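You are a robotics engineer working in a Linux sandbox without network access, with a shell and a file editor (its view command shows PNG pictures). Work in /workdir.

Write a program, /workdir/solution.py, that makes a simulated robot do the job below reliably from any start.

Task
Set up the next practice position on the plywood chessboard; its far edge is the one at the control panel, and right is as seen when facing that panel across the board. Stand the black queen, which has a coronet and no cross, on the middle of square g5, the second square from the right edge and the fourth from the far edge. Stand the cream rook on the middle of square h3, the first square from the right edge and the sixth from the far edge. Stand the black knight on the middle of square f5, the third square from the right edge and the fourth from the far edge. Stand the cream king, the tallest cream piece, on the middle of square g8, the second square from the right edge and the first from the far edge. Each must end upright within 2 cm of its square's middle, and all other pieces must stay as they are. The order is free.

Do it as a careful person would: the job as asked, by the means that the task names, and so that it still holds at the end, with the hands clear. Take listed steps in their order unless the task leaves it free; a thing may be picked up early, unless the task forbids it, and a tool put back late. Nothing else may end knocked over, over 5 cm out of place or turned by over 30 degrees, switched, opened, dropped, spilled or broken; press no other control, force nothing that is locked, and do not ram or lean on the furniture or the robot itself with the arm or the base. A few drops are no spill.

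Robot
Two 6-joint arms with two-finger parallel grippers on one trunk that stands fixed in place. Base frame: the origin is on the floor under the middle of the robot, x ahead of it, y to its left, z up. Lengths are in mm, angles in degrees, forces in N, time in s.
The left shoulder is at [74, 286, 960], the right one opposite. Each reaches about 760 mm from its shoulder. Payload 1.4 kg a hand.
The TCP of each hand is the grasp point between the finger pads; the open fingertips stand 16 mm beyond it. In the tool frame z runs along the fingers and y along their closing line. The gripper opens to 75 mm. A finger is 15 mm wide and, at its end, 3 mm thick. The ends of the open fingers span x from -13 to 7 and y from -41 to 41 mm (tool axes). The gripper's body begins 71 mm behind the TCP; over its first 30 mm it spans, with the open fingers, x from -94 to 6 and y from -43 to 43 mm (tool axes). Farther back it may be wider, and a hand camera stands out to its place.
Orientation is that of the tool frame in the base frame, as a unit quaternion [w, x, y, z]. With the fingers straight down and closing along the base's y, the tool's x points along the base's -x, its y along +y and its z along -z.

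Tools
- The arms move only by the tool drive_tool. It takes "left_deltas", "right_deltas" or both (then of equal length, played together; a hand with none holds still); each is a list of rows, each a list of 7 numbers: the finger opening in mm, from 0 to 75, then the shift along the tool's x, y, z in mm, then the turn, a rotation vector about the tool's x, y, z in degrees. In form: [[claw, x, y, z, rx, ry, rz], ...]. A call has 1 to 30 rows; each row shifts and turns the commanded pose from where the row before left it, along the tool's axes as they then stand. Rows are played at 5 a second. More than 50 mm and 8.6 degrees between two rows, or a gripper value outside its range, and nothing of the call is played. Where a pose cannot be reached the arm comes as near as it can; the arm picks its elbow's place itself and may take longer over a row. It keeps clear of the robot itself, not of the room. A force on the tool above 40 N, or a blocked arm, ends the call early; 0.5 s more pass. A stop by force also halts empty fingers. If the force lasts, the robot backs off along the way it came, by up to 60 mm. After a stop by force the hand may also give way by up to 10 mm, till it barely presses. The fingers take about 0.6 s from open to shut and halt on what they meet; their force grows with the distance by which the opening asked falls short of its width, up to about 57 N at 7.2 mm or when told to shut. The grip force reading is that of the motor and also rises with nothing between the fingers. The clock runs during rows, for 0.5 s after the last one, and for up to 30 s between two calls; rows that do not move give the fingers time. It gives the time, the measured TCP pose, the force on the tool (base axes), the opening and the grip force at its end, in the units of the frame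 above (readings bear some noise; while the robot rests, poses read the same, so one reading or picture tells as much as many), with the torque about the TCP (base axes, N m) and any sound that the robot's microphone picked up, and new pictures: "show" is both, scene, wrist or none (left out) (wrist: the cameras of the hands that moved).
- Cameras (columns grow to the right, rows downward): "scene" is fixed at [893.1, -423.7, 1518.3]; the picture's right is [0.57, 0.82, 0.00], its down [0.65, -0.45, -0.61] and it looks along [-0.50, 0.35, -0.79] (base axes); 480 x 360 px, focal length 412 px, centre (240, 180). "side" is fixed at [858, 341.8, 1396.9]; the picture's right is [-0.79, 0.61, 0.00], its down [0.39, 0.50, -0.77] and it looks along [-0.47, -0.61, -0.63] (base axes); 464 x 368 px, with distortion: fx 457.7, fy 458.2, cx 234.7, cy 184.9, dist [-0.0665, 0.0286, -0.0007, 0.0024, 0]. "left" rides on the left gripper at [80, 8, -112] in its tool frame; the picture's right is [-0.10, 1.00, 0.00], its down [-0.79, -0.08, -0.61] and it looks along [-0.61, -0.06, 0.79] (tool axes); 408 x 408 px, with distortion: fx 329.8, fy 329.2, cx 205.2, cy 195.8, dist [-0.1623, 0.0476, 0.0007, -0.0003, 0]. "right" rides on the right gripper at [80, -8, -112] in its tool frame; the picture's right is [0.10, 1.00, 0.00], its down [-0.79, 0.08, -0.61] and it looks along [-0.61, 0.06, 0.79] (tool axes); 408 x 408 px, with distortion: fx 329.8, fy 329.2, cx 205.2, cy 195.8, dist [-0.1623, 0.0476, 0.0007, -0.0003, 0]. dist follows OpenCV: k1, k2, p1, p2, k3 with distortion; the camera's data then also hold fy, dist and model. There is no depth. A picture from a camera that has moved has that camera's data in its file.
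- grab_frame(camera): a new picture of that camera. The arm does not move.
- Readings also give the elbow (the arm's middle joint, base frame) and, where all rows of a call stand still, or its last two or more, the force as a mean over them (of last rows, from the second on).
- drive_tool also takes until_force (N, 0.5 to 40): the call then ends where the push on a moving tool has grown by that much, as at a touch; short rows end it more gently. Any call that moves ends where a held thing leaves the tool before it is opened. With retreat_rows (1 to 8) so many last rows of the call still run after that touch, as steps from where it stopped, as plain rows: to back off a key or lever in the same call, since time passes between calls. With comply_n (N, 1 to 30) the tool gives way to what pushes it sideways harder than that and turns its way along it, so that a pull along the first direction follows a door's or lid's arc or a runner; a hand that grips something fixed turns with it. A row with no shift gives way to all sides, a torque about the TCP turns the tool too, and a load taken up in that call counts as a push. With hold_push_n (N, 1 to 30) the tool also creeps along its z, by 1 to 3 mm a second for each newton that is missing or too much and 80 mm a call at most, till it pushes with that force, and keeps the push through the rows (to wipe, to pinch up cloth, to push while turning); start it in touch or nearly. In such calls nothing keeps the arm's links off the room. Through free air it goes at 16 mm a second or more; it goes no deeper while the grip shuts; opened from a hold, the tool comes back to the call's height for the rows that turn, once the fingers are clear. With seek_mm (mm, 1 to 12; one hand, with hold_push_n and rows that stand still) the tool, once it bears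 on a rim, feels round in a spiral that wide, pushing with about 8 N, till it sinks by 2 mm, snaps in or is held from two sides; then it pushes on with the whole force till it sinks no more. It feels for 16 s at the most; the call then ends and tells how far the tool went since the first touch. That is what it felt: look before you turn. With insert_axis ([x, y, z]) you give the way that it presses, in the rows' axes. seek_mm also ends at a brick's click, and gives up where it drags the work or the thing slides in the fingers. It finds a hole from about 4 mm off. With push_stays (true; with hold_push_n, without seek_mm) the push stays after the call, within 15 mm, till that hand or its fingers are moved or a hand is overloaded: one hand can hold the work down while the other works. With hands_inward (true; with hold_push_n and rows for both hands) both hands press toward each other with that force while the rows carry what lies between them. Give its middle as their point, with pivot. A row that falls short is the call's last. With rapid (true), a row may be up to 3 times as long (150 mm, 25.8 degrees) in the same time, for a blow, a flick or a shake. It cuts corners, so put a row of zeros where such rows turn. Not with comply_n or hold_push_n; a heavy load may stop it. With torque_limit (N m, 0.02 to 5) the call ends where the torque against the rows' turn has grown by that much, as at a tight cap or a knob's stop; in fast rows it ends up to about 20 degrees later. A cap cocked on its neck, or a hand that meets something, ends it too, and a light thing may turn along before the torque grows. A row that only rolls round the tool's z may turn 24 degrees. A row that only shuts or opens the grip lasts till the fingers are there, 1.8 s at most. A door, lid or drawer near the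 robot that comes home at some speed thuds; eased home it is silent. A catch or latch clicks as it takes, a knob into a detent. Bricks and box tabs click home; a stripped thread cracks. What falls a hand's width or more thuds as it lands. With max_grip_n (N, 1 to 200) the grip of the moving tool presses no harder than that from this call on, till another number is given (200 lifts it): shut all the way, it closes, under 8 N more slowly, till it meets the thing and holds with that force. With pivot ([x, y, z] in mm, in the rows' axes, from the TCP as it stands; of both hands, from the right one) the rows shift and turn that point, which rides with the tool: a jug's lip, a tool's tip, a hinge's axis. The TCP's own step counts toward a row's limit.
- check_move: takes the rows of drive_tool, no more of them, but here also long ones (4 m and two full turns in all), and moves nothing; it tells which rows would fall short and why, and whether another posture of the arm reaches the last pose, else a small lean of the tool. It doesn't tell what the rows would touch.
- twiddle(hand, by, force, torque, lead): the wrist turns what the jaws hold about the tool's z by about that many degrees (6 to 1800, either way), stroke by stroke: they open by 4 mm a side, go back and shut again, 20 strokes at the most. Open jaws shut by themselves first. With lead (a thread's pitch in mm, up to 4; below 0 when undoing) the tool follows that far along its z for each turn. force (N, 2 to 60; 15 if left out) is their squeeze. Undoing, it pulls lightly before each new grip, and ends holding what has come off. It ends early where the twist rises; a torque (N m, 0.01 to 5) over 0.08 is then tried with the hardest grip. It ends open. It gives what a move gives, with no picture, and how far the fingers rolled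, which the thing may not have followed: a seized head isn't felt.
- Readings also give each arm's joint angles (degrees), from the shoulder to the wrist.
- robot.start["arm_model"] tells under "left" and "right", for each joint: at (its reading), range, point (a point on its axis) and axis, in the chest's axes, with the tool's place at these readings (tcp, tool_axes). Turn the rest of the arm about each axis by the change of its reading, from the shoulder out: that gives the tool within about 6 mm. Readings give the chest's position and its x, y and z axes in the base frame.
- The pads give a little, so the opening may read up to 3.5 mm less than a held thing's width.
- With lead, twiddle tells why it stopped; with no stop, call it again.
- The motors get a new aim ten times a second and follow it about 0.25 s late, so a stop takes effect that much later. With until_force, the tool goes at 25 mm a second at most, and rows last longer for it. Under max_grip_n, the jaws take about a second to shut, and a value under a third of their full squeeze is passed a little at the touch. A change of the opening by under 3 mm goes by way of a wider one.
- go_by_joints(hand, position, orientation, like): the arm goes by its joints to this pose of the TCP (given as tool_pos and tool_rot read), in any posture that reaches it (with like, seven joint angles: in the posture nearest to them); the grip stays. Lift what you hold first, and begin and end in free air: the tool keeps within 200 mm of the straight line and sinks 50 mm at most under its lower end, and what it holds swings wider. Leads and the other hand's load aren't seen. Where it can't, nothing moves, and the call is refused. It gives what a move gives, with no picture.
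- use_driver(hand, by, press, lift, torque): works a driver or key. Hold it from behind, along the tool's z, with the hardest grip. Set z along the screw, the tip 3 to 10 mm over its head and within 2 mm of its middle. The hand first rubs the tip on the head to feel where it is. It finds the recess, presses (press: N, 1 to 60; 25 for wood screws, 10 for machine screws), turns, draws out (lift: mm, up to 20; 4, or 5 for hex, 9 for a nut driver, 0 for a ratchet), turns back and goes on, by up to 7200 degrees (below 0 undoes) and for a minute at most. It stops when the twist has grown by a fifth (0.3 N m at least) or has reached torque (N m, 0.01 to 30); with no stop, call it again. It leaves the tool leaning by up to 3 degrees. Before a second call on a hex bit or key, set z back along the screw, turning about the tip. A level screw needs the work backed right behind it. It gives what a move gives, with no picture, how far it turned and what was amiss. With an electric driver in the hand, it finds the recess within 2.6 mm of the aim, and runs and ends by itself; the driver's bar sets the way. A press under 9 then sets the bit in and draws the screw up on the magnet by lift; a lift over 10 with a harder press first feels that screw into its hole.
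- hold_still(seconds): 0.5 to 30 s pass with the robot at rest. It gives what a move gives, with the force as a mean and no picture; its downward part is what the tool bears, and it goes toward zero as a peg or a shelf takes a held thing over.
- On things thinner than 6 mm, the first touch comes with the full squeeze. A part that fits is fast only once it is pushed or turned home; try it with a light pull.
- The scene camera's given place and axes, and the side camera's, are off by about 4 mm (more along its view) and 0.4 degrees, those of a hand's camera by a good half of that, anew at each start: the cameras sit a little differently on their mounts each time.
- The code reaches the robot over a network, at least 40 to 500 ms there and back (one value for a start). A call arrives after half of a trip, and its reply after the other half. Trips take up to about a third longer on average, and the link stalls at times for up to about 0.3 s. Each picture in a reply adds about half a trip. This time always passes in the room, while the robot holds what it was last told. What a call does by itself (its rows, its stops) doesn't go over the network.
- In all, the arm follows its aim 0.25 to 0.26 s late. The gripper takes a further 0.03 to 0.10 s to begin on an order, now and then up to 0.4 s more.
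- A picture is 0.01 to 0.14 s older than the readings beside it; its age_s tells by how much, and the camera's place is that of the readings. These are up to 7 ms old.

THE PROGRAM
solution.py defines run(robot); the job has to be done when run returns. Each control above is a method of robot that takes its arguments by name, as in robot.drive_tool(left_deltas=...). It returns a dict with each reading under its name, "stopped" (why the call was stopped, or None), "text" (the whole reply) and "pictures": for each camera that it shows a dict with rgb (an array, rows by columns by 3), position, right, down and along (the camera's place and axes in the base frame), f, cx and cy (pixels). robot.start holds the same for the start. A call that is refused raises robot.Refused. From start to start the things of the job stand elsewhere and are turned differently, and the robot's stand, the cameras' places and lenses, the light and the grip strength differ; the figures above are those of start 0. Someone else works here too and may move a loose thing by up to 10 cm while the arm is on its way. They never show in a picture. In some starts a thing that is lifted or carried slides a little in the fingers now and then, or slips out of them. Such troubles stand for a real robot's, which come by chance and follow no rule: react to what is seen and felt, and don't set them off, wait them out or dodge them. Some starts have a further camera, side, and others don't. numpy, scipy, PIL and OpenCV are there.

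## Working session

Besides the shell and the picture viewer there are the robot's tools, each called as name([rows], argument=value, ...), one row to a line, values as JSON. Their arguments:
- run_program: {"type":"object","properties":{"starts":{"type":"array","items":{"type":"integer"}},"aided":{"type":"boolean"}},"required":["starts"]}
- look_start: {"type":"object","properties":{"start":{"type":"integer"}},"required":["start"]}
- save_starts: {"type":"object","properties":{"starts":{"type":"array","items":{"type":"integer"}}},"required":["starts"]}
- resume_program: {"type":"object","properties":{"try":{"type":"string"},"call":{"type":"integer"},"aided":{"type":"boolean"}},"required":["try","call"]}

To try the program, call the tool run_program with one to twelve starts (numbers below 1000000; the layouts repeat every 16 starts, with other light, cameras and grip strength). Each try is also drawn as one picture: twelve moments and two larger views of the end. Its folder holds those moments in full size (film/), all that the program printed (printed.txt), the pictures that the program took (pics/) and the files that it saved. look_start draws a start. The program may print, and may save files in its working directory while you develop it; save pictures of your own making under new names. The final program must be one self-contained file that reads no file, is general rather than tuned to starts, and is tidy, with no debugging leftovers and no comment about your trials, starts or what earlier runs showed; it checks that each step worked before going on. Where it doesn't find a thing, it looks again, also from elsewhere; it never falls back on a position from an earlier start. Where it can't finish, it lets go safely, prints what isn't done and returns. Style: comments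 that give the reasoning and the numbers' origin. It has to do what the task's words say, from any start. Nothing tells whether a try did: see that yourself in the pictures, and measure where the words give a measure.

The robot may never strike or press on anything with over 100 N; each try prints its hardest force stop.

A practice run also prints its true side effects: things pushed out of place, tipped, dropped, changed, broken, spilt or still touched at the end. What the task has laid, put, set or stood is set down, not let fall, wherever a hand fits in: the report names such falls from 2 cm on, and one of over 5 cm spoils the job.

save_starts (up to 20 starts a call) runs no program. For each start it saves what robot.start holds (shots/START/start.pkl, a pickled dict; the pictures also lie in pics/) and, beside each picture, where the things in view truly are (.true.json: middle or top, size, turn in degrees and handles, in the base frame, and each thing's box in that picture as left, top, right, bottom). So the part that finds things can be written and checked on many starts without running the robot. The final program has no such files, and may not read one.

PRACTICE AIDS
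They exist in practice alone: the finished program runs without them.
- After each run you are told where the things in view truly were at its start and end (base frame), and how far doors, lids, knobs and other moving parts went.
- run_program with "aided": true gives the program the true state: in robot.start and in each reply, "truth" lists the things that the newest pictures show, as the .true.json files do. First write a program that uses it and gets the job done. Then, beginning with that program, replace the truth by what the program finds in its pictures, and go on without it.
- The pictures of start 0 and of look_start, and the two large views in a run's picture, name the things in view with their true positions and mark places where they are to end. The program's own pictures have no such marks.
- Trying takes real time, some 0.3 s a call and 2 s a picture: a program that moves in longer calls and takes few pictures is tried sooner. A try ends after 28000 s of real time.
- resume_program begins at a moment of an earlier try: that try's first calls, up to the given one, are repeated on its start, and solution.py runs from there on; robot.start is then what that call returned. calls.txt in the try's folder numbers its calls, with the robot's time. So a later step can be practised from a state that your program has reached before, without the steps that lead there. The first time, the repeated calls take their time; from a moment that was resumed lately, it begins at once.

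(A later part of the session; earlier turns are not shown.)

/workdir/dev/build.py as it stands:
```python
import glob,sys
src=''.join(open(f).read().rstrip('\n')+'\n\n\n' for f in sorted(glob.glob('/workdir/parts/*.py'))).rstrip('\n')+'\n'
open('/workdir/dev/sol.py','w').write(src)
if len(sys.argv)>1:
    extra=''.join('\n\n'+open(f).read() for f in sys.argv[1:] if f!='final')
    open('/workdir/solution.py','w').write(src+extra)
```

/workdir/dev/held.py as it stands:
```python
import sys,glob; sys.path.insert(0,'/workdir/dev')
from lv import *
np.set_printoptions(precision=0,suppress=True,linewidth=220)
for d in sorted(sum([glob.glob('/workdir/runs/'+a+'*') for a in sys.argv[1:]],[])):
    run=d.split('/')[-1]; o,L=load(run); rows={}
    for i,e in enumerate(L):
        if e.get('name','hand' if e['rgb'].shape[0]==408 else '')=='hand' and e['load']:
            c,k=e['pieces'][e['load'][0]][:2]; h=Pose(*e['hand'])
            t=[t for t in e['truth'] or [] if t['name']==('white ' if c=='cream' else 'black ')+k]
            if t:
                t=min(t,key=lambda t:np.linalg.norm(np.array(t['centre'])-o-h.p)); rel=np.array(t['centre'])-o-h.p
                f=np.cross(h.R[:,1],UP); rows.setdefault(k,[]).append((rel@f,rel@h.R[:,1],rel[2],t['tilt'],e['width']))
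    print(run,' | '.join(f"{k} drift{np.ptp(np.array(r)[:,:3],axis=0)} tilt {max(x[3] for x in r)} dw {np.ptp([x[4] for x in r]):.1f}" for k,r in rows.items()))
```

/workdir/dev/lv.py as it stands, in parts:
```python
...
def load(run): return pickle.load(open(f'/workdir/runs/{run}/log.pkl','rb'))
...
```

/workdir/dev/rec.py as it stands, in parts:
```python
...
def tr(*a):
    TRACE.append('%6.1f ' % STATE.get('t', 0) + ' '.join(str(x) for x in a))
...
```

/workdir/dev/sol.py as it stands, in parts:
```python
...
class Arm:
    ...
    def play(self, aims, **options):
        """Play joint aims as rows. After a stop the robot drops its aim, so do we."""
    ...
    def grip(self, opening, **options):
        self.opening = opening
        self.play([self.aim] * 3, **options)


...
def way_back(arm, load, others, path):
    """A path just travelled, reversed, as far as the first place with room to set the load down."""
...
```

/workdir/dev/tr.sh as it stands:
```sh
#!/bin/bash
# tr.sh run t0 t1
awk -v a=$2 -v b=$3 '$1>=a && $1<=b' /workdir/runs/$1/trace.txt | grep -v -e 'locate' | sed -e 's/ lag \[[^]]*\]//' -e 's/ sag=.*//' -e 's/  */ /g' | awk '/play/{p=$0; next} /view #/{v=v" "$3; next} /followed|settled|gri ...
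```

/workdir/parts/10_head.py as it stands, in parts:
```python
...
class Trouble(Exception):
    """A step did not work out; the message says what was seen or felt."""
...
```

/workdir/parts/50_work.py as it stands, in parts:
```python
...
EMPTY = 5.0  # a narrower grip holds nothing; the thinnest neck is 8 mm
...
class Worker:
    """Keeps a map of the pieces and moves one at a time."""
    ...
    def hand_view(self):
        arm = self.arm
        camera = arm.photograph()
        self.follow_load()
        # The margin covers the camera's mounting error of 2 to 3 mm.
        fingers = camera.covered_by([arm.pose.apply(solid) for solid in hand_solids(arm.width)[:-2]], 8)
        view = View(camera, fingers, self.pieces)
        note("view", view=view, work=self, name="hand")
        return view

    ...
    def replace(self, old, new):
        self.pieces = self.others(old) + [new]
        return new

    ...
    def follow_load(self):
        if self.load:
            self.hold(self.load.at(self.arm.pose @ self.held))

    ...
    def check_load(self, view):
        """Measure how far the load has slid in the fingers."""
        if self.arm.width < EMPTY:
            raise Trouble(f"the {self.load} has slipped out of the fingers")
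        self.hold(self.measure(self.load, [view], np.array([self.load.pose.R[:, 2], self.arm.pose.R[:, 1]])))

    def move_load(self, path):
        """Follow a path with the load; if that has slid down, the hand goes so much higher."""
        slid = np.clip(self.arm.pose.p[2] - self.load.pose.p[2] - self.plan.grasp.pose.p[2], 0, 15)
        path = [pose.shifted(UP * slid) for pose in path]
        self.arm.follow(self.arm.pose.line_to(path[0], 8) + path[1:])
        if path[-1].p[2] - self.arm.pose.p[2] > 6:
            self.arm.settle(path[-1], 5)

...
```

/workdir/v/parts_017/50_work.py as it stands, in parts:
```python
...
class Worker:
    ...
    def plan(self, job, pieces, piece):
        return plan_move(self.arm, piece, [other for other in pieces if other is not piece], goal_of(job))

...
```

run_program(starts=[10,12,13,14,15,24], aided=true)

```text
start 10: the program ran to its end; ended at 448 s after 314 calls; force stops 0; side effects: none; picture: runs/019_start10/film.png
truly, at the start (base frame, mm): black queen middle [731.0, -156.0, 829.0], turned -55.0 degrees; square g five top [615.0, -177.0, 791.0], turned 180.0 degrees; white rook middle [578.0, -338.0, 818.0], turned -162.0 degrees; square h three top [561.0, -69.0, 791.0], turned 180.0 degrees; black knight middle [632.0, -74.0, 820.0], turned 104.0 degrees; square f five top [669.0, -177.0, 791.0], turned 180.0 degrees; white king middle [721.0, -343.0, 834.0], turned -172.0 degrees; square g eight top [615.0, -339.0, 791.0], turned 180.0 degrees; ring pull middle [425.0, -348.0, 869.0], turned to -0.0 degrees (shut 0.0, open 80.0); open soda can middle [422.0, -340.0, 810.0], turned -156.0 degrees; white knight middle [561.0, 41.0, 820.0], turned 142.0 degrees; black pawn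 middle [563.0, -15.0, 813.0], turned -130.0 degrees; white pawn middle [616.0, -288.0, 813.0], turned -50.0 degrees; scrap of masking tape middle [506.0, -495.0, 797.0], turned 180.0 degrees; board power switch middle [612.0, -480.0, 972.0], turned to 11.0 degrees (shut -11.0, open 11.0); black pawn middle [618.0, -128.0, 813.0], turned 180.0 degrees
truly, at the end (base frame, mm): black queen middle [617.0, -177.0, 829.0], turned -25.0 degrees; square g five top [615.0, -177.0, 791.0], turned 180.0 degrees; white rook middle [564.0, -68.0, 818.0], turned -153.0 degrees; square h three top [561.0, -69.0, 791.0], turned 180.0 degrees; black knight middle [670.0, -175.0, 820.0], turned 0.0 degrees; square f five top [669.0, -177.0, 791.0], turned 180.0 degrees; white king middle [618.0, -338.0, 834.0], turned 138.0 degrees; square g eight top [615.0, -339.0, 791.0], turned 180.0 degrees; ring pull middle [425.0, -348.0, 869.0], turned to -0.0 degrees (shut 0.0, open 80.0); black pawn middle [618.0, -128.0, 813.0], turned 180.0 degrees; white pawn middle [616.0, -288.0, 813.0], turned -50.0 degrees; open soda can middle [422.0, -340.0, 810.0], turned -156.0 degrees; black pawn middle [563.0, -15.0, 813.0], turned -130.0 degrees; white pawn middle [667.0, -124.0, 813.0], turned 20.0 degrees; white pawn middle [670.0, -283.0, 813.0], turned -170.0 degrees; white knight middle [561.0, 41.0, 820.0], turned 142.0 degrees
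truly, parts that move: ring pull turns from 0 (shut) to 80 (open) degrees: -0 at the start, -0 to -0 on the way, -0 at the end; board power switch turns from -11 (shut) to 11 (open) degrees: 11 at the start, 11 to 11 on the way, 11 at the end; mode dial turns from 0 (shut) to 110 (open) degrees: 0 at the start, 0 to 0 on the way, 0 at the end; piece button slides from 0 (shut) to 3 (open) mm: -0 at the start, -0 to -0 on the way, -0 at the end; scan button slides from 0 (shut) to 3 (open) mm: -0 at the start, -0 to -0 on the way, -0 at the end
Trouble: the black knight has squeezed out of the middle of the fingers
The black queen stands on g5, 2 mm from its middle.
The black knight stands on f5, 3 mm from its middle.
The cream rook stands on h3, 3 mm from its middle.
The cream king stands on g8, 3 mm from its middle.

start 12: the program ran to its end; ended at 415 s after 309 calls; force stops 0; side effects: none; picture: runs/019_start12/film.png
truly, at the start (base frame, mm): black queen middle [713.0, -165.0, 829.0], turned -90.0 degrees; square g five top [615.0, -177.0, 791.0], turned 180.0 degrees; white rook middle [561.0, -334.0, 818.0], turned 97.0 degrees; square h three top [561.0, -69.0, 791.0], turned 180.0 degrees; black knight middle [617.0, -52.0, 820.0], turned 125.0 degrees; square f five top [669.0, -177.0, 791.0], turned 180.0 degrees; white king middle [721.0, -343.0, 834.0], turned -172.0 degrees; square g eight top [615.0, -339.0, 791.0], turned 180.0 degrees; ring pull middle [425.0, -348.0, 869.0], turned to -0.0 degrees (shut 0.0, open 80.0); open soda can middle [422.0, -340.0, 810.0], turned -156.0 degrees; white knight middle [561.0, 41.0, 820.0], turned 142.0 degrees; black pawn middle [563.0, -15.0, 813.0], turned -130.0 degrees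; scrap of masking tape middle [506.0, -495.0, 797.0], turned 180.0 degrees; white pawn middle [616.0, -288.0, 813.0], turned -50.0 degrees; board power switch middle [612.0, -480.0, 972.0], turned to 11.0 degrees (shut -11.0, open 11.0); black pawn middle [618.0, -128.0, 813.0], turned 180.0 degrees
truly, at the end (base frame, mm): black queen middle [616.0, -177.0, 829.0], turned -61.0 degrees; square g five top [615.0, -177.0, 791.0], turned 180.0 degrees; white rook middle [560.0, -69.0, 818.0], turned 98.0 degrees; square h three top [561.0, -69.0, 791.0], turned 180.0 degrees; black knight middle [669.0, -174.0, 820.0], turned 94.0 degrees; square f five top [669.0, -177.0, 791.0], turned 180.0 degrees; white king middle [616.0, -336.0, 834.0], turned 178.0 degrees; square g eight top [615.0, -339.0, 791.0], turned 180.0 degrees; ring pull middle [425.0, -348.0, 869.0], turned to -0.0 degrees (shut 0.0, open 80.0); black pawn middle [618.0, -128.0, 813.0], turned 180.0 degrees; white pawn middle [616.0, -288.0, 813.0], turned -50.0 degrees; open soda can middle [422.0, -340.0, 810.0], turned -156.0 degrees; black pawn middle [563.0, -15.0, 813.0], turned -130.0 degrees; white pawn middle [667.0, -124.0, 813.0], turned 20.0 degrees; white pawn middle [670.0, -283.0, 813.0], turned -170.0 degrees; white knight middle [561.0, 41.0, 820.0], turned 142.0 degrees
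truly, parts that move: ring pull turns from 0 (shut) to 80 (open) degrees: -0 at the start, -0 to -0 on the way, -0 at the end; board power switch turns from -11 (shut) to 11 (open) degrees: 11 at the start, 11 to 11 on the way, 11 at the end; mode dial turns from 0 (shut) to 110 (open) degrees: 0 at the start, 0 to 0 on the way, 0 at the end; piece button slides from 0 (shut) to 3 (open) mm: -0 at the start, -0 to -0 on the way, -0 at the end; scan button slides from 0 (shut) to 3 (open) mm: -0 at the start, -0 to -0 on the way, -0 at the end
The black queen stands on g5, 2 mm from its middle.
The black knight stands on f5, 2 mm from its middle.
The cream rook stands on h3, 1 mm from its middle.
The cream king stands on g8, 3 mm from its middle.

start 13: the program ran to its end; ended at 387 s after 305 calls; force stops 0; side effects: none; picture: runs/019_start13/film.png
truly, at the start (base frame, mm): black queen middle [716.0, -208.0, 829.0], turned 87.0 degrees; square g five top [615.0, -177.0, 791.0], turned 180.0 degrees; white rook middle [564.0, -307.0, 818.0], turned -135.0 degrees; square h three top [561.0, -69.0, 791.0], turned 180.0 degrees; black knight middle [615.0, -78.0, 820.0], turned 36.0 degrees; square f five top [669.0, -177.0, 791.0], turned 180.0 degrees; white king middle [721.0, -343.0, 834.0], turned -172.0 degrees; square g eight top [615.0, -339.0, 791.0], turned 180.0 degrees; ring pull middle [425.0, -348.0, 869.0], turned to -0.0 degrees (shut 0.0, open 80.0); open soda can middle [422.0, -340.0, 810.0], turned -156.0 degrees; white pawn middle [616.0, -288.0, 813.0], turned -50.0 degrees; scrap of masking tape middle [506.0, -495.0, 797.0], turned 180.0 degrees; black pawn middle [618.0, -128.0, 813.0], turned 180.0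 degrees; board power switch middle [612.0, -480.0, 972.0], turned to 11.0 degrees (shut -11.0, open 11.0); black pawn middle [563.0, -15.0, 813.0], turned -130.0 degrees; white knight middle [561.0, 41.0, 820.0], turned 142.0 degrees
truly, at the end (base frame, mm): black queen middle [617.0, -175.0, 829.0], turned 57.0 degrees; square g five top [615.0, -177.0, 791.0], turned 180.0 degrees; white rook middle [562.0, -67.0, 818.0], turned -125.0 degrees; square h three top [561.0, -69.0, 791.0], turned 180.0 degrees; black knight middle [671.0, -176.0, 820.0], turned 6.0 degrees; square f five top [669.0, -177.0, 791.0], turned 180.0 degrees; white king middle [617.0, -339.0, 834.0], turned 138.0 degrees; square g eight top [615.0, -339.0, 791.0], turned 180.0 degrees; ring pull middle [425.0, -348.0, 869.0], turned to -0.0 degrees (shut 0.0, open 80.0); black pawn middle [618.0, -128.0, 813.0], turned 180.0 degrees; white pawn middle [616.0, -288.0, 813.0], turned -50.0 degrees; open soda can middle [422.0, -340.0, 810.0], turned -156.0 degrees; black pawn middle [563.0, -15.0, 813.0], turned -130.0 degrees; white pawn middle [667.0, -124.0, 813.0], turned 20.0 degrees; white pawn middle [670.0, -283.0, 813.0], turned -170.0 degrees; white bishop middle [669.0, -341.0, 824.0], turned 70.0 degrees
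truly, parts that move: ring pull turns from 0 (shut) to 80 (open) degrees: -0 at the start, -0 to -0 on the way, -0 at the end; board power switch turns from -11 (shut) to 11 (open) degrees: 11 at the start, 11 to 11 on the way, 11 at the end; mode dial turns from 0 (shut) to 110 (open) degrees: 0 at the start, 0 to 0 on the way, 0 at the end; piece button slides from 0 (shut) to 3 (open) mm: -0 at the start, -0 to -0 on the way, -0 at the end
The black queen stands on g5, 3 mm from its middle.
The black knight stands on f5, 2 mm from its middle.
The cream rook stands on h3, 2 mm from its middle.
The cream king stands on g8, 3 mm from its middle.

start 14: the program ran to its end; ended at 399 s after 306 calls; force stops 0; side effects: none; picture: runs/019_start14/film.png
truly, at the start (base frame, mm): black queen middle [711.0, -176.0, 829.0], turned 134.0 degrees; square g five top [615.0, -177.0, 791.0], turned -180.0 degrees; white rook middle [569.0, -308.0, 818.0], turned 167.0 degrees; square h three top [561.0, -69.0, 791.0], turned -180.0 degrees; black knight middle [628.0, -52.0, 820.0], turned 174.0 degrees; square f five top [669.0, -177.0, 791.0], turned -180.0 degrees; white king middle [721.0, -343.0, 834.0], turned -172.0 degrees; square g eight top [615.0, -339.0, 791.0], turned -180.0 degrees; ring pull middle [425.0, -348.0, 869.0], turned to -0.0 degrees (shut 0.0, open 80.0); open soda can middle [422.0, -340.0, 810.0], turned -156.0 degrees; white knight middle [561.0, 41.0, 820.0], turned 142.0 degrees; black pawn middle [563.0, -15.0, 813.0], turned -130.0 degrees; scrap of masking tape middle [506.0, -494.0, 797.0], turned -180.0 degrees; board power switch middle [612.0, -480.0, 972.0], turned to 11.0 degrees (shut -11.0, open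 11.0); white pawn middle [616.0, -288.0, 813.0], turned -50.0 degrees; black pawn middle [618.0, -128.0, 813.0], turned -180.0 degrees
truly, at the end (base frame, mm): black queen middle [616.0, -177.0, 829.0], turned 165.0 degrees; square g five top [615.0, -177.0, 791.0], turned -180.0 degrees; white rook middle [561.0, -68.0, 818.0], turned 176.0 degrees; square h three top [561.0, -69.0, 791.0], turned -180.0 degrees; black knight middle [659.0, -177.0, 820.0], turned -180.0 degrees; square f five top [669.0, -177.0, 791.0], turned -180.0 degrees; white king middle [621.0, -336.0, 834.0], turned 137.0 degrees; square g eight top [615.0, -339.0, 791.0], turned -180.0 degrees; ring pull middle [425.0, -348.0, 869.0], turned to -0.0 degrees (shut 0.0, open 80.0); black pawn middle [618.0, -128.0, 813.0], turned -180.0 degrees; white pawn middle [616.0, -288.0, 813.0], turned -50.0 degrees; open soda can middle [422.0, -340.0, 810.0], turned -156.0 degrees; white pawn middle [667.0, -123.0, 813.0], turned 20.0 degrees; black pawn middle [563.0, -15.0, 813.0], turned -130.0 degrees; white pawn middle [670.0, -283.0, 813.0], turned -170.0 degrees; white bishop middle [669.0, -341.0, 824.0], turned 70.0 degrees
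truly, parts that move: ring pull turns from 0 (shut) to 80 (open) degrees: -0 at the start, -0 to -0 on the way, -0 at the end; board power switch turns from -11 (shut) to 11 (open) degrees: 11 at the start, 11 to 11 on the way, 11 at the end; mode dial turns from 0 (shut) to 110 (open) degrees: 0 at the start, 0 to 0 on the way, 0 at the end; piece button slides from 0 (shut) to 3 (open) mm: -0 at the start, -0 to -0 on the way, -0 at the end; scan button slides from 0 (shut) to 3 (open) mm: -0 at the start, -0 to -0 on the way, -0 at the end
The black queen stands on g5, 2 mm from its middle.
The black knight stands on f5, 10 mm from its middle.
The cream rook stands on h3, 0 mm from its middle.
The cream king stands on g8, 7 mm from its middle.

start 15: the program ran to its end; ended at 532 s after 335 calls; force stops 0; side effects: none; picture: runs/019_start15/film.png
truly, at the start (base frame, mm): black queen middle [725.0, -179.0, 829.0], turned 55.0 degrees; square g five top [615.0, -177.0, 791.0], turned 180.0 degrees; white rook middle [582.0, -351.0, 818.0], turned -52.0 degrees; square h three top [561.0, -69.0, 791.0], turned 180.0 degrees; black knight middle [634.0, -73.0, 820.0], turned -166.0 degrees; square f five top [669.0, -177.0, 791.0], turned 180.0 degrees; white king middle [722.0, -321.0, 834.0], turned -87.0 degrees; square g eight top [615.0, -339.0, 791.0], turned 180.0 degrees; ring pull middle [425.0, -348.0, 869.0], turned to -0.0 degrees (shut 0.0, open 80.0); open soda can middle [422.0, -340.0, 810.0], turned -156.0 degrees; white knight middle [561.0, 41.0, 820.0], turned 142.0 degrees; scrap of masking tape middle [506.0, -495.0, 797.0], turned 180.0 degrees; black pawn middle [563.0, -15.0, 813.0], turned -130.0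 degrees; board power switch middle [612.0, -480.0, 972.0], turned to 11.0 degrees (shut -11.0, open 11.0); white pawn middle [616.0, -288.0, 813.0], turned -50.0 degrees; black pawn middle [618.0, -128.0, 813.0], turned 180.0 degrees
truly, at the end (base frame, mm): black queen middle [613.0, -175.0, 829.0], turned 75.0 degrees; square g five top [615.0, -177.0, 791.0], turned 180.0 degrees; white rook middle [559.0, -69.0, 818.0], turned -24.0 degrees; square h three top [561.0, -69.0, 791.0], turned 180.0 degrees; black knight middle [668.0, -179.0, 820.0], turned -155.0 degrees; square f five top [669.0, -177.0, 791.0], turned 180.0 degrees; white king middle [614.0, -337.0, 834.0], turned -127.0 degrees; square g eight top [615.0, -339.0, 791.0], turned 180.0 degrees; ring pull middle [425.0, -348.0, 869.0], turned to -0.0 degrees (shut 0.0, open 80.0); black pawn middle [618.0, -128.0, 813.0], turned 180.0 degrees; white pawn middle [616.0, -288.0, 813.0], turned -50.0 degrees; open soda can middle [422.0, -340.0, 810.0], turned -156.0 degrees; black pawn middle [563.0, -15.0, 813.0], turned -130.0 degrees; white pawn middle [667.0, -124.0, 813.0], turned 20.0 degrees; white pawn middle [670.0, -283.0, 813.0], turned -170.0 degrees; white knight middle [561.0, 41.0, 820.0], turned 142.0 degrees
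truly, parts that move: ring pull turns from 0 (shut) to 80 (open) degrees: -0 at the start, -0 to -0 on the way, -0 at the end; board power switch turns from -11 (shut) to 11 (open) degrees: 11 at the start, 11 to 11 on the way, 11 at the end; mode dial turns from 0 (shut) to 110 (open) degrees: 0 at the start, 0 to 0 on the way, 0 at the end; piece button slides from 0 (shut) to 3 (open) mm: -0 at the start, -0 to -0 on the way, -0 at the end; scan button slides from 0 (shut) to 3 (open) mm: -0 at the start, -0 to -0 on the way, -0 at the end
Trouble: the cream rook is no longer where it was
The black queen stands on g5, 3 mm from its middle.
The black knight stands on f5, 1 mm from its middle.
The cream rook stands on h3, 2 mm from its middle.
The cream king stands on g8, 2 mm from its middle.

start 24: the program ran to its end; ended at 381 s after 307 calls; force stops 0; side effects: none; picture: runs/019_start24/film.png
truly, at the start (base frame, mm): black queen middle [728.0, -160.0, 829.0], turned -147.0 degrees; square g five top [615.0, -177.0, 791.0], turned 180.0 degrees; white rook middle [563.0, -327.0, 818.0], turned -139.0 degrees; square h three top [561.0, -69.0, 791.0], turned 180.0 degrees; black knight middle [624.0, -39.0, 820.0], turned -93.0 degrees; square f five top [669.0, -177.0, 791.0], turned 180.0 degrees; white king middle [726.0, -338.0, 834.0], turned 90.0 degrees; square g eight top [615.0, -339.0, 791.0], turned 180.0 degrees; ring pull middle [425.0, -348.0, 869.0], turned to -0.0 degrees (shut 0.0, open 80.0); open soda can middle [422.0, -340.0, 810.0], turned -156.0 degrees; white pawn middle [616.0, -288.0, 813.0], turned -50.0 degrees; scrap of masking tape middle [506.0, -495.0, 797.0], turned 180.0 degrees; black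 pawn middle [618.0, -128.0, 813.0], turned 180.0 degrees; board power switch middle [612.0, -480.0, 972.0], turned to 11.0 degrees (shut -11.0, open 11.0); black pawn middle [563.0, -15.0, 813.0], turned -130.0 degrees; white pawn middle [670.0, -283.0, 813.0], turned -170.0 degrees
truly, at the end (base frame, mm): black queen middle [616.0, -176.0, 829.0], turned -147.0 degrees; square g five top [615.0, -177.0, 791.0], turned 180.0 degrees; white rook middle [563.0, -67.0, 818.0], turned -129.0 degrees; square h three top [561.0, -69.0, 791.0], turned 180.0 degrees; black knight middle [663.0, -178.0, 820.0], turned -158.0 degrees; square f five top [669.0, -177.0, 791.0], turned 180.0 degrees; white king middle [616.0, -336.0, 834.0], turned 70.0 degrees; square g eight top [615.0, -339.0, 791.0], turned 180.0 degrees; ring pull middle [425.0, -348.0, 869.0], turned to -0.0 degrees (shut 0.0, open 80.0); black pawn middle [618.0, -128.0, 813.0], turned 180.0 degrees; white pawn middle [616.0, -288.0, 813.0], turned -50.0 degrees; open soda can middle [422.0, -340.0, 810.0], turned -156.0 degrees; white pawn middle [667.0, -124.0, 813.0], turned 20.0 degrees; black pawn middle [563.0, -15.0, 813.0], turned -130.0 degrees; white pawn middle [670.0, -283.0, 813.0], turned -170.0 degrees; white bishop middle [669.0, -341.0, 824.0], turned 70.0 degrees
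truly, parts that move: ring pull turns from 0 (shut) to 80 (open) degrees: -0 at the start, -0 to -0 on the way, -0 at the end; board power switch turns from -11 (shut) to 11 (open) degrees: 11 at the start, 11 to 11 on the way, 11 at the end; mode dial turns from 0 (shut) to 110 (open) degrees: 0 at the start, 0 to 0 on the way, 0 at the end; piece button slides from 0 (shut) to 3 (open) mm: -0 at the start, -0 to -0 on the way, -0 at the end
The black queen stands on g5, 3 mm from its middle.
The black knight stands on f5, 5 mm from its middle.
The cream rook stands on h3, 2 mm from its middle.
The cream king stands on g8, 3 mm from its middle.
```

```bash
cd /workdir && export OMP_NUM_THREADS=1; python3 dev/sm.py 019 | grep -v -e 'follow miss' | sed -e "s/ lifts.*//" -e 's/ n [0-9]* lift 15$//'; python3 dev/held.py 019; grep -c swing runs/019*/trace.txt
```

```text
== 019_start10 views 154 {'scene', 'hand'}  447.5 cpu 135.07105330599998
   MOVED black knight [-118.   76.] -> [-129.   68.] tilt 2 t 147.6 155.6 view 44 hand [-117.   75.   49.] [-119.   76.   45.]
   grasp miss [1.0, 2.9, 0.5, 2.3, 1.8] widths ['20.3', '11.9', '19.6', '16.4', '21.3']
    40.4 PLAN black queen [-18.6 -6.1 0. ] cost 7.7 tilt 57 h 52.0 yaw 10.0 -> 40.0 open 41 clear 29 17
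    123.4 PLAN black knight [-117.1 74.5 0. ] cost 13.9 tilt 42 h 46.0 yaw 50.0 -> 0.0 open 51 clear 22 15
    155.6 TROUBLE why=the black knight has squeezed out of the middle of the fingers
    190.1 PLAN black knight [-130.8 67.6 0. ] cost 8.9 tilt 39 h 40.0 yaw 50.0 -> 0.0 open 36 clear 16 14
    280.3 PLAN cream rook [-171.8 -187.9 0. ] cost 5.4 tilt 24 h 43.0 yaw 0.0 -> 10.0 open 39 clear 22 22
    364.9 PLAN cream king [ -29.6 -192.6 0. ] cost 9.1 tilt 51 h 55.0 yaw 10.0 -> -40.0 open 42 clear 17 18
== 019_start12 views 166 {'side', 'scene', 'hand'}  414.7 cpu 114.772918802
   grasp miss [0.8, 0.4, 2.0, 1.1] widths ['20.0', '29.8', '16.2', '16.6']
    43.1 PLAN black queen [-36.8 -15.1 0. ] cost 7.1 tilt 54 h 52.0 yaw 10.0 -> 40.0 open 41 clear 24 17
    134.4 PLAN black knight [-131.4 97.5 0. ] cost 16.2 tilt 42 h 46.0 yaw 30.0 -> 0.0 open 52 clear 20 15
    234.8 PLAN cream king [ -29.6 -192.6 0. ] cost 9.5 tilt 54 h 63.0 yaw -30.0 -> -40.0 open 42 clear 15 20
    320.4 PLAN cream rook [-189.1 -184. 0. ] cost 5.3 tilt 24 h 43.0 yaw 0.0 -> 0.0 open 39 clear 22 22
== 019_start13 views 160 {'side', 'scene', 'hand'}  386.7 cpu 117.66280217299999
   grasp miss [2.2, 1.0, 2.1, 2.6] widths ['17.7', '16.3', '20.1', '21.2']
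    44.2 PLAN black knight [-135.3 71.7 0. ] cost 7.9 tilt 42 h 46.0 yaw 40.0 -> 10.0 open 32 clear 19 22
    139.0 PLAN cream rook [-185.4 -157.2 0. ] cost 5.5 tilt 24 h 43.0 yaw 0.0 -> 10.0 open 39 clear 22 21
    229.0 PLAN black queen [-33.8 -58. 0. ] cost 8.0 tilt 54 h 52.0 yaw -10.0 -> -40.0 open 41 clear 15 16
    307.1 PLAN cream king [ -29. -193. 0.] cost 9.7 tilt 54 h 55.0 yaw 10.0 -> -40.0 open 42 clear 15 19
== 019_start14 views 166 {'side', 'scene', 'hand'}  399.3 cpu 125.12746428899999
   grasp miss [1.2, 2.1, 1.6, 2.9] widths ['19.9', '17.9', '16.2', '21.1']
    42.0 PLAN black queen [-38.4 -25.7 0. ] cost 6.8 tilt 51 h 52.0 yaw 10.0 -> 40.0 open 41 clear 30 16
    128.6 PLAN black knight [-119.2 98.7 0. ] cost 9.7 tilt 39 h 40.0 yaw 20.0 -> 0.0 open 42 clear 19 14
    231.3 PLAN cream rook [-180.8 -157.9 0. ] cost 4.9 tilt 24 h 43.0 yaw 0.0 -> 10.0 open 39 clear 22 21
    318.0 PLAN cream king [ -28.9 -193.3 0. ] cost 9.3 tilt 51 h 55.0 yaw 10.0 -> -40.0 open 42 clear 17 19
== 019_start15 views 183 {'side', 'scene', 'hand'}  531.4 cpu 142.276643036
   MOVED white rook [-168. -201.] -> [-170. -151.] tilt 0 t 183.3 187.4 view 58 hand [-167. -204.  126.] [-168. -202.   78.]
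   grasp miss [2.0, 2.0, 0.7, 1.8] widths ['18.7', '16.2', '16.7', '21.4']
    50.1 PLAN black knight [-113.2 78.8 0. ] cost 7.7 tilt 45 h 40.0 yaw 10.0 -> 20.0 open 37 clear 20 20
    164.1 PLAN cream rook [-168.1 -201.3 0. ] cost 6.2 tilt 24 h 43.0 yaw 0.0 -> 30.0 open 39 clear 22 21
    187.4 TROUBLE why=the cream rook is no longer where it was
    227.3 PLAN cream rook [-169.5 -150.5 0. ] cost 5.6 tilt 24 h 43.0 yaw 10.0 -> 20.0 open 39 clear 21 20
    334.4 PLAN black queen [-24.3 -28.7 0. ] cost 8.6 tilt 57 h 60.0 yaw 20.0 -> 40.0 open 41 clear 20 20
    430.8 PLAN cream king [ -28. -170.8 0. ] cost 9.2 tilt 51 h 55.0 yaw 0.0 -> -40.0 open 42 clear 17 18
== 019_start24 views 166 {'side', 'scene', 'hand'}  380.8 cpu 116.38037253899999
   grasp miss [1.5, 2.9, 1.4, 1.2] widths ['13.9', '16.0', '19.6', '20.9']
    41.2 PLAN black knight [-124.7 113.3 0. ] cost 8.9 tilt 45 h 40.0 yaw 60.0 -> 20.0 open 43 clear 18 18
    136.3 PLAN cream rook [-186.8 -177.3 0. ] cost 5.0 tilt 21 h 43.0 yaw 0.0 -> 10.0 open 39 clear 22 21
    221.2 PLAN black queen [-21.3 -9.8 0. ] cost 8.5 tilt 57 h 52.0 yaw 30.0 -> 30.0 open 41 clear 19 15
    297.9 PLAN cream king [ -23.4 -188.2 0. ] cost 8.6 tilt 51 h 55.0 yaw -20.0 -> -40.0 open 42 clear 17 18
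019_start10 queen drift[1. 1. 1.] tilt 1 dw 0.0 | knight drift[1. 1. 1.] tilt 1 dw 0.0 | rook drift[1. 1. 1.] tilt 3 dw 0.0 | king drift[1. 2. 1.] tilt 1 dw 0.0
019_start12 queen drift[0. 0. 1.] tilt 1 dw 0.0 | knight drift[1. 1. 1.] tilt 1 dw 0.0 | king drift[1. 2. 2.] tilt 1 dw 0.0 | rook drift[1. 1. 1.] tilt 2 dw 0.2
019_start13 knight drift[1. 1. 1.] tilt 1 dw 0.0 | rook drift[1. 1. 1.] tilt 1 dw 0.0 | queen drift[1. 1. 0.] tilt 1 dw 0.0 | king drift[2. 4. 2.] tilt 2 dw 0.0
019_start14 queen drift[1. 1. 1.] tilt 2 dw 0.0 | knight drift[2. 1. 2.] tilt 2 dw 2.0 | rook drift[1. 1. 1.] tilt 0 dw 0.0 | king drift[3. 4. 2.] tilt 1 dw 0.0
019_start15 knight drift[1. 1. 1.] tilt 1 dw 0.0 | rook drift[1. 1. 1.] tilt 1 dw 0.0 | queen drift[1. 1. 1.] tilt 1 dw 0.1 | king drift[1. 2. 2.] tilt 4 dw 0.2
019_start24 knight drift[1. 1. 1.] tilt 1 dw 0.0 | rook drift[1. 1. 1.] tilt 1 dw 0.0 | queen drift[1. 1. 0.] tilt 2 dw 0.0 | king drift[1. 1. 1.] tilt 1 dw 0.0
runs/019_start10/trace.txt:1
runs/019_start12/trace.txt:8
runs/019_start13/trace.txt:9
runs/019_start14/trace.txt:4
runs/019_start15/trace.txt:3
runs/019_start24/trace.txt:4
```

```bash
cd /workdir && python3 - <<'E'
p='/workdir/parts/50_work.py'; s=open(p).read()
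s=s.replace('''        self.follow_load()
        if self.load and self.trail and self.arm.width >= EMPTY:
            self.move_load(way_back(''','''        if self.load and self.trail:
            self.arm.grip(0)  # after a slip the fingers may still be closing
            self.check_load(self.hand_view())
            self.move_load(way_back(''').replace("self.plan.grasp.pose.p[2], 0, 15)","self.plan.grasp.pose.p[2], 0, 25)")
open(p,'w').write(s)
E
cat > dev/inject.py <<'E'
import random
_move_load = Worker.move_load
DONE = set()
def _ml(self, path):
    kind = self.load.kind
    if kind not in DONE and len(self.trail) > 3 and len(path) > 3 and random.random() < 0.6:
        DONE.add(kind); k = random.randint(2, len(path) - 1); mode = random.random() < 0.5
        _move_load(self, path[:k])
        self.arm.opening = self.arm.width + 8; self.arm.play([self.arm.aim]); self.arm.opening = 0; self.arm.play([self.arm.aim])
        tr('INJECT', kind, 'stop' if mode else 'silent'); print('inject', kind, mode)
        if mode:
            self.arm.aim = self.arm.aim
            raise Trouble('the move was cut short: injected')
        return _move_load(self, path[k:])
    return _move_load(self, path)
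Worker.move_load = _ml
E
python3 dev/build.py dev/inject.py dev/rec.py
```

```text
(no output)
```

run_program(starts=[11,19,22], aided=true)

```text
start 11: the program ran to its end; ended at 846 s after 635 calls; force stops 0; side effects: white rook h8 tipped; white rook was let fall 4 cm into its place; picture: runs/020_start11/film.png
truly, at the start (base frame, mm): black queen middle [728.0, -176.0, 829.0], turned 136.0 degrees; square g five top [615.0, -177.0, 791.0], turned 180.0 degrees; white rook middle [587.0, -352.0, 818.0], turned -102.0 degrees; square h three top [561.0, -69.0, 791.0], turned 180.0 degrees; black knight middle [623.0, -65.0, 820.0], turned -179.0 degrees; square f five top [669.0, -177.0, 791.0], turned 180.0 degrees; white king middle [721.0, -343.0, 834.0], turned -172.0 degrees; square g eight top [615.0, -339.0, 791.0], turned 180.0 degrees; ring pull middle [425.0, -348.0, 869.0], turned to -0.0 degrees (shut 0.0, open 80.0); open soda can middle [422.0, -340.0, 810.0], turned -156.0 degrees; white knight middle [561.0, 41.0, 820.0], turned 142.0 degrees; black pawn middle [563.0, -15.0, 813.0], turned -130.0 degrees; white pawn middle [616.0, -288.0, 813.0], turned -50.0 degrees; scrap of masking tape middle [506.0, -495.0, 797.0], turned 180.0 degrees; board power switch middle [612.0, -480.0, 972.0], turned to 11.0 degrees (shut -11.0, open 11.0); black pawn middle [618.0, -128.0, 813.0], turned 180.0 degrees
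truly, at the end (base frame, mm): black queen middle [616.0, -177.0, 829.0], turned 165.0 degrees; square g five top [615.0, -177.0, 791.0], turned 180.0 degrees; white rook middle [518.0, -261.0, 799.0], turned -87.0 degrees; square h three top [561.0, -69.0, 791.0], turned 180.0 degrees; black knight middle [666.0, -176.0, 820.0], turned -160.0 degrees; square f five top [669.0, -177.0, 791.0], turned 180.0 degrees; white king middle [617.0, -337.0, 834.0], turned 151.0 degrees; square g eight top [615.0, -339.0, 791.0], turned 180.0 degrees; ring pull middle [425.0, -348.0, 869.0], turned to -0.0 degrees (shut 0.0, open 80.0); black pawn middle [618.0, -128.0, 813.0], turned 180.0 degrees; white pawn middle [616.0, -288.0, 813.0], turned -50.0 degrees; open soda can middle [422.0, -340.0, 810.0], turned -156.0 degrees; white pawn middle [667.0, -124.0, 813.0], turned 20.0 degrees; black pawn middle [563.0, -15.0, 813.0], turned -130.0 degrees; white pawn middle [670.0, -283.0, 813.0], turned -170.0 degrees; white bishop middle [669.0, -341.0, 824.0], turned 70.0 degrees
truly, parts that move: ring pull turns from 0 (shut) to 80 (open) degrees: -0 at the start, -0 to -0 on the way, -0 at the end; board power switch turns from -11 (shut) to 11 (open) degrees: 11 at the start, 11 to 11 on the way, 11 at the end; mode dial turns from 0 (shut) to 110 (open) degrees: 0 at the start, 0 to 0 on the way, 0 at the end; piece button slides from 0 (shut) to 3 (open) mm: -0 at the start, -0 to -0 on the way, -0 at the end; scan button slides from 0 (shut) to 3 (open) mm: -0 at the start, -0 to -0 on the way, -0 at the end
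Trouble: the move was cut short: stopped in row 7 (right hand): the held thing left the tool; the commanded pose is now the measured one
Trouble: the black knight has slipped out of the fingers
inject rook True
Trouble: the move was cut short: injected
Trouble: the cream rook has slipped out of the fingers
inject queen True
Trouble: the move was cut short: injected
inject king True
Trouble: the move was cut short: injected
Trouble: the cream king has slipped out of the fingers
The black queen stands on g5, 1 mm from its middle.
The black knight stands on f5, 2 mm from its middle.
Not done: the cream rook was not found standing within reach.
The cream king stands on g8, 3 mm from its middle.

start 19: the program ran to its end; ended at 709 s after 456 calls; force stops 0; side effects: none; picture: runs/020_start19/film.png
truly, at the start (base frame, mm): black queen middle [700.0, -158.0, 829.0], turned 74.0 degrees; square g five top [615.0, -127.0, 791.0], turned 180.0 degrees; white rook middle [588.0, -295.0, 818.0], turned 111.0 degrees; square h three top [561.0, -19.0, 791.0], turned 180.0 degrees; black knight middle [638.0, -15.0, 820.0], turned 58.0 degrees; square f five top [669.0, -127.0, 791.0], turned 180.0 degrees; white king middle [721.0, -293.0, 834.0], turned -172.0 degrees; square g eight top [615.0, -289.0, 791.0], turned 180.0 degrees; ring pull middle [425.0, -298.0, 869.0], turned to -0.0 degrees (shut 0.0, open 80.0); open soda can middle [422.0, -290.0, 810.0], turned -156.0 degrees; scrap of masking tape middle [506.0, -445.0, 797.0], turned 180.0 degrees; white knight middle [561.0, 91.0, 820.0], turned 142.0 degrees; board power switch middle [612.0, -430.0, 972.0], turned to 11.0 degrees (shut -11.0, open 11.0); black pawn middle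 [563.0, 35.0, 813.0], turned -130.0 degrees; white pawn middle [616.0, -238.0, 813.0], turned -50.0 degrees; black pawn middle [618.0, -78.0, 813.0], turned 180.0 degrees
truly, at the end (base frame, mm): black queen middle [617.0, -127.0, 829.0], turned 94.0 degrees; square g five top [615.0, -127.0, 791.0], turned 180.0 degrees; white rook middle [560.0, -19.0, 818.0], turned 128.0 degrees; square h three top [561.0, -19.0, 791.0], turned 180.0 degrees; black knight middle [672.0, -127.0, 820.0], turned -15.0 degrees; square f five top [669.0, -127.0, 791.0], turned 180.0 degrees; white king middle [622.0, -290.0, 834.0], turned 105.0 degrees; square g eight top [615.0, -289.0, 791.0], turned 180.0 degrees; ring pull middle [425.0, -298.0, 869.0], turned to -0.0 degrees (shut 0.0, open 80.0); black pawn middle [618.0, -78.0, 813.0], turned 180.0 degrees; white pawn middle [616.0, -238.0, 813.0], turned -50.0 degrees; open soda can middle [422.0, -290.0, 810.0], turned -156.0 degrees; white pawn middle [667.0, -74.0, 813.0], turned 20.0 degrees; black pawn middle [563.0, 35.0, 813.0], turned -130.0 degrees; white pawn middle [670.0, -233.0, 813.0], turned -170.0 degrees; white bishop middle [669.0, -291.0, 824.0], turned 70.0 degrees
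truly, parts that move: ring pull turns from 0 (shut) to 80 (open) degrees: -0 at the start, -0 to -0 on the way, -0 at the end; board power switch turns from -11 (shut) to 11 (open) degrees: 11 at the start, 11 to 11 on the way, 11 at the end; mode dial turns from 0 (shut) to 110 (open) degrees: 0 at the start, 0 to 0 on the way, 0 at the end; piece button slides from 0 (shut) to 3 (open) mm: -0 at the start, -0 to -0 on the way, -0 at the end; scan button slides from 0 (shut) to 3 (open) mm: -0 at the start, -0 to -0 on the way, -0 at the end
inject knight False
inject rook False
inject king True
Trouble: the move was cut short: injected
The black queen stands on g5, 3 mm from its middle.
The black knight stands on f5, 3 mm from its middle.
The cream rook stands on h3, 1 mm from its middle.
The cream king stands on g8, 8 mm from its middle.

start 22: the program ran to its end; ended at 901 s after 635 calls; force stops 0; side effects: none; picture: runs/020_start22/film.png
truly, at the start (base frame, mm): black queen middle [729.0, -161.0, 829.0], turned 143.0 degrees; square g five top [615.0, -177.0, 791.0], turned 180.0 degrees; white rook middle [578.0, -349.0, 818.0], turned -8.0 degrees; square h three top [561.0, -69.0, 791.0], turned 180.0 degrees; black knight middle [620.0, -77.0, 820.0], turned -104.0 degrees; square f five top [669.0, -177.0, 791.0], turned 180.0 degrees; white king middle [721.0, -343.0, 834.0], turned -172.0 degrees; square g eight top [615.0, -339.0, 791.0], turned 180.0 degrees; ring pull middle [425.0, -348.0, 869.0], turned to -0.0 degrees (shut 0.0, open 80.0); open soda can middle [422.0, -340.0, 810.0], turned -156.0 degrees; scrap of masking tape middle [506.0, -495.0, 797.0], turned 180.0 degrees; white knight middle [561.0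, 41.0, 820.0], turned 142.0 degrees; board power switch middle [612.0, -480.0, 972.0], turned to 11.0 degrees (shut -11.0, open 11.0); white pawn middle [616.0, -288.0, 813.0], turned -50.0 degrees; black pawn middle [563.0, -15.0, 813.0], turned -130.0 degrees; black pawn middle [618.0, -128.0, 813.0], turned 180.0 degrees
truly, at the end (base frame, mm): black queen middle [617.0, -177.0, 829.0], turned 151.0 degrees; square g five top [615.0, -177.0, 791.0], turned 180.0 degrees; white rook middle [564.0, -66.0, 818.0], turned 3.0 degrees; square h three top [561.0, -69.0, 791.0], turned 180.0 degrees; black knight middle [668.0, -177.0, 820.0], turned -170.0 degrees; square f five top [669.0, -177.0, 791.0], turned 180.0 degrees; white king middle [700.0, -383.0, 824.0], turned 139.0 degrees; square g eight top [615.0, -339.0, 791.0], turned 180.0 degrees; ring pull middle [425.0, -348.0, 869.0], turned to -0.0 degrees (shut 0.0, open 80.0); black pawn middle [618.0, -128.0, 813.0], turned 180.0 degrees; white pawn middle [616.0, -288.0, 813.0], turned -50.0 degrees; open soda can middle [422.0, -340.0, 810.0], turned -156.0 degrees; black pawn middle [563.0, -15.0, 813.0], turned -130.0 degrees; white pawn middle [667.0, -124.0, 813.0], turned 20.0 degrees; white pawn middle [670.0, -283.0, 813.0], turned -170.0 degrees; white knight middle [561.0, 41.0, 820.0], turned 142.0 degrees
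truly, parts that move: ring pull turns from 0 (shut) to 80 (open) degrees: -0 at the start, -0 to -0 on the way, -0 at the end; board power switch turns from -11 (shut) to 11 (open) degrees: 11 at the start, 11 to 11 on the way, 11 at the end; mode dial turns from 0 (shut) to 110 (open) degrees: 0 at the start, 0 to 0 on the way, 0 at the end; piece button slides from 0 (shut) to 3 (open) mm: -0 at the start, -0 to -0 on the way, -0 at the end; scan button slides from 0 (shut) to 3 (open) mm: -0 at the start, -0 to -0 on the way, -0 at the end
inject knight True
Trouble: the move was cut short: injected
inject rook True
Trouble: the move was cut short: injected
inject queen True
Trouble: the move was cut short: injected
inject king True
Trouble: the move was cut short: injected
Trouble: the cream king has slipped out of the fingers
Trouble: no free way for the hand
Trouble: no free way for the hand
Trouble: no free way for the hand
Trouble: no free way for the hand
Trouble: no free way for the hand
Trouble: no free way for the hand
Trouble: no free way for the hand
The black queen stands on g5, 3 mm from its middle.
The black knight stands on f5, 1 mm from its middle.
The cream rook stands on h3, 4 mm from its middle.
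Not done: the cream king is not on g8.
```

```bash
cd /workdir && export OMP_NUM_THREADS=1; grep -n -e TROUBLE -e INJECT -e PLAN runs/020_start11/trace.txt runs/020_start22/trace.txt | cut -d: -f3- | sed 's/  */ /g' | cut -c1-130; t=$(grep TROUBLE runs/020_start11/trace.txt | head -1 | awk '{print $1}'); bash dev/tr.sh 020_start11 $(python3 -c "print($t-16,$t+8)"); grep -h "left the tool" runs/020_start11/trace.txt | head -1
```

```text
 41.9 PLAN black knight [-124.5 86. 0. ] cost 8.2 tilt 42 h 40.0 yaw 20.0 -> 20.0 open 42 clear 18 19 n 34 lift 15
 84.7 TROUBLE why=the move was cut short: stopped in row 7 (right hand): the held thing left the tool; the commanded pose is now t
 85.9 TROUBLE why=the black knight has slipped out of the fingers
 120.0 PLAN black knight [-173.8 21.8 0. ] cost 7.9 tilt 42 h 46.0 yaw 80.0 -> 20.0 open 32 clear 13 24 n 22 lift 15
 196.9 PLAN cream rook [-162.8 -202. 0. ] cost 5.7 tilt 24 h 43.0 yaw 0.0 -> 10.0 open 39 clear 22 21 n 40 lift 15
 236.4 INJECT rook stop
 236.4 TROUBLE why=the move was cut short: injected
 237.6 TROUBLE why=the cream rook has slipped out of the fingers
 329.3 PLAN black queen [-21.1 -25.7 0. ] cost 8.4 tilt 57 h 52.0 yaw 20.0 -> 30.0 open 41 clear 16 15 n 21 lift 15
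 369.4 INJECT queen stop
 369.4 TROUBLE why=the move was cut short: injected
 460.7 PLAN black queen [-83.9 -76.8 0. ] cost 5.6 tilt 39 h 52.0 yaw 10.0 -> 30.0 open 41 clear 19 15 n 12 lift 15
 586.6 PLAN cream king [ -28.7 -193.1 0. ] cost 9.5 tilt 51 h 55.0 yaw 10.0 -> -40.0 open 42 clear 17 19 n 25 lift 15
 619.9 INJECT king stop
 619.9 TROUBLE why=the move was cut short: injected
 621.2 TROUBLE why=the cream king has slipped out of the fingers
 713.7 PLAN cream king [ -62.8 -233. -6. ] cost 8.6 tilt 48 h 57.0 yaw -40.0 -> -40.0 open 42 clear 12 20 n 13 lift 15
 41.6 PLAN black knight [-128.4 74.7 0. ] cost 8.0 tilt 45 h 40.0 yaw 60.0 -> 20.0 open 41 clear 20 19 n 29 lift 15
 92.6 INJECT knight stop
 92.6 TROUBLE why=the move was cut short: injected
 134.5 PLAN black knight [-143.8 -31.5 0. ] cost 5.6 tilt 39 h 40.0 yaw 60.0 -> 10.0 open 35 clear 19 19 n 14 lift 15
 213.7 PLAN cream rook [-171.8 -199. 0. ] cost 5.3 tilt 24 h 43.0 yaw 0.0 -> 10.0 open 39 clear 22 21 n 39 lift 15
 252.8 INJECT rook stop
 252.8 TROUBLE why=the move was cut short: injected
 293.8 PLAN cream rook [-186.7 -152.9 0. ] cost 4.8 tilt 24 h 43.0 yaw 0.0 -> 10.0 open 39 clear 22 21 n 33 lift 15
 381.2 PLAN black queen [-20.9 -10.7 0. ] cost 8.7 tilt 57 h 52.0 yaw 30.0 -> 30.0 open 41 clear 18 15 n 24 lift 15
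 419.5 INJECT queen stop
 419.5 TROUBLE why=the move was cut short: injected
 460.3 PLAN black queen [-30. -48.1 0. ] cost 7.6 tilt 51 h 52.0 yaw 0.0 -> 30.0 open 41 clear 17 15 n 20 lift 15
 537.9 PLAN cream king [ -28.9 -193.3 0. ] cost 9.1 tilt 51 h 55.0 yaw 10.0 -> -40.0 open 42 clear 17 19 n 24 lift 15
 575.4 INJECT king stop
 575.4 TROUBLE why=the move was cut short: injected
 576.6 TROUBLE why=the cream king has slipped out of the fingers
 612.9 PLAN cream king [ -52.4 -231.9 -6. ] cost 8.1 tilt 45 h 57.0 yaw -20.0 -> -40.0 open 42 clear 14 20 n 16 lift 15
 612.9 TROUBLE why=no free way for the hand
 651.8 PLAN cream king [ -52.4 -231.9 -6. ] cost 8.1 tilt 45 h 57.0 yaw -20.0 -> -40.0 open 42 clear 14 20 n 16 lift 15
 651.8 TROUBLE why=no free way for the hand
 690.6 PLAN cream king [ -52.4 -231.9 -6. ] cost 8.1 tilt 45 h 57.0 yaw -20.0 -> -40.0 open 42 clear 14 20 n 16 lift 15
 690.6 TROUBLE why=no free way for the hand
 731.5 PLAN cream king [ -52.4 -231.9 -6. ] cost 8.1 tilt 45 h 57.0 yaw -20.0 -> -40.0 open 42 clear 14 20 n 16 lift 15
 731.5 TROUBLE why=no free way for the hand
 771.1 PLAN cream king [ -52.4 -231.9 -6. ] cost 8.1 tilt 45 h 57.0 yaw -20.0 -> -40.0 open 42 clear 14 20 n 16 lift 15
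 771.1 TROUBLE why=no free way for the hand
 813.2 PLAN cream king [ -52.4 -231.9 -6. ] cost 8.1 tilt 45 h 57.0 yaw -20.0 -> -40.0 open 42 clear 14 20 n 16 lift 15
 813.2 TROUBLE why=no free way for the hand
 854.1 PLAN cream king [ -52.4 -231.9 -6. ] cost 8.1 tilt 45 h 57.0 yaw -20.0 -> -40.0 open 42 clear 14 20 n 16 lift 15
 854.1 TROUBLE why=no free way for the hand
 69.9[-124.8 85.9 59.3] el 60.2 w 42.1 gf 0.0 F [3.2, 2.2, 1.5]  | followed miss=[ 0.4 -0.3 1.2] dq=[-0.1 -0.1 0. -0. -0. 0.1]
 #17  69.9 confirm black knight [-124.5 86. 0. ] shift [-0.3 0.3 0. ] g 883 a 1362 b -1 TRUE [-127. 85.] z0.0 tilt 0 yaw -179.0
 71.6[-124.5 85.3 39.8] el 62.4 w 42.1 gf 0.1 F [-4.4, -1.5, 2.3]  | followed miss=[0.2 0.3 0.2] dq=[ 0. -0.1 0.2 -0.3 0.1 0.1]
 #18  71.6 confirm black knight [-124.5 86. 0. ] shift [0. 0. 0.] g 789 a 1256 b 0 TRUE [-127. 85.] z0.0 tilt 0 yaw -179.0
  71.6 at grasp miss=0.589772879011453
 76.2[-123.7 86. 37.1] el 62.9 w 14.0 gf 20.9 F [-4.9, -2.3, 1.1]  | gripped
 #19  76.2 confirm black knight [-124.5 86. 0. ] shift [-3. -1.1 0. ] g 532 a 750 b 22 TRUE [-131. 83.] z0.0 tilt 1 yaw -158.0
 77.8[-126.7 85.9 50.6] el 61.8 w 14.0 gf 20.7 F [0.3, -0.2, -2.1]  | followed miss=[ 2.4 -0.3 4.4] dq=[-0.1 -0.1 -0.6 0.2 0.1 0. ]
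 #20 #21 #22  77.8 held black knight [-127.9 83.2 12. ] shift [-0.1 0.2 -2.9] g 475 a 743 b 65 TRUE [-134. 81.] z12.0 tilt 1 yaw -158.0
 80.8[-149.3 70.2 51. ] el 60.4 w 11.5 gf 20.5 F [8.6, 1.7, -1.5]  | followed miss=[2.4 0.4 4. ] dq=[-0. -0.2 -0.4 0. -0.1 0.1]
 #23 #24 #25  80.8 held black knight [-149.9 69.3 12.3] shift [ 0.7 -0.6 -10.9] g 426 a 638 b 264 TRUE [-154. 60.] z9.0 tilt 2 yaw -118.0
  84.7 TROUBLE why=the move was cut short: stopped in row 7 (right hand): the held thing left the tool; the commanded pose is now the measured one
 #26  85.9 TROUBLE why=the black knight has slipped out of the fingers
 90.1[-176. 32.3 126.3] el 67.5 w 41.9 gf 0.1 F [-4.0, 0.2, -4.0]  | followed miss=[-0.3 0.6 -1.7] dq=[ 0. 0.2 -0. -0.1 -0. 0.1]
  84.7   play -> [-177.    33.    62.7] el 76.6 lag [-0.2 -1.   0.1 -0.4 -0.2 -0.1] w 0.0 gf 0.2 F [-1.0, -0.5, -0.4] stopped in row 7 (right hand): the held thing left the tool; the commanded pose is now the measured one 
```

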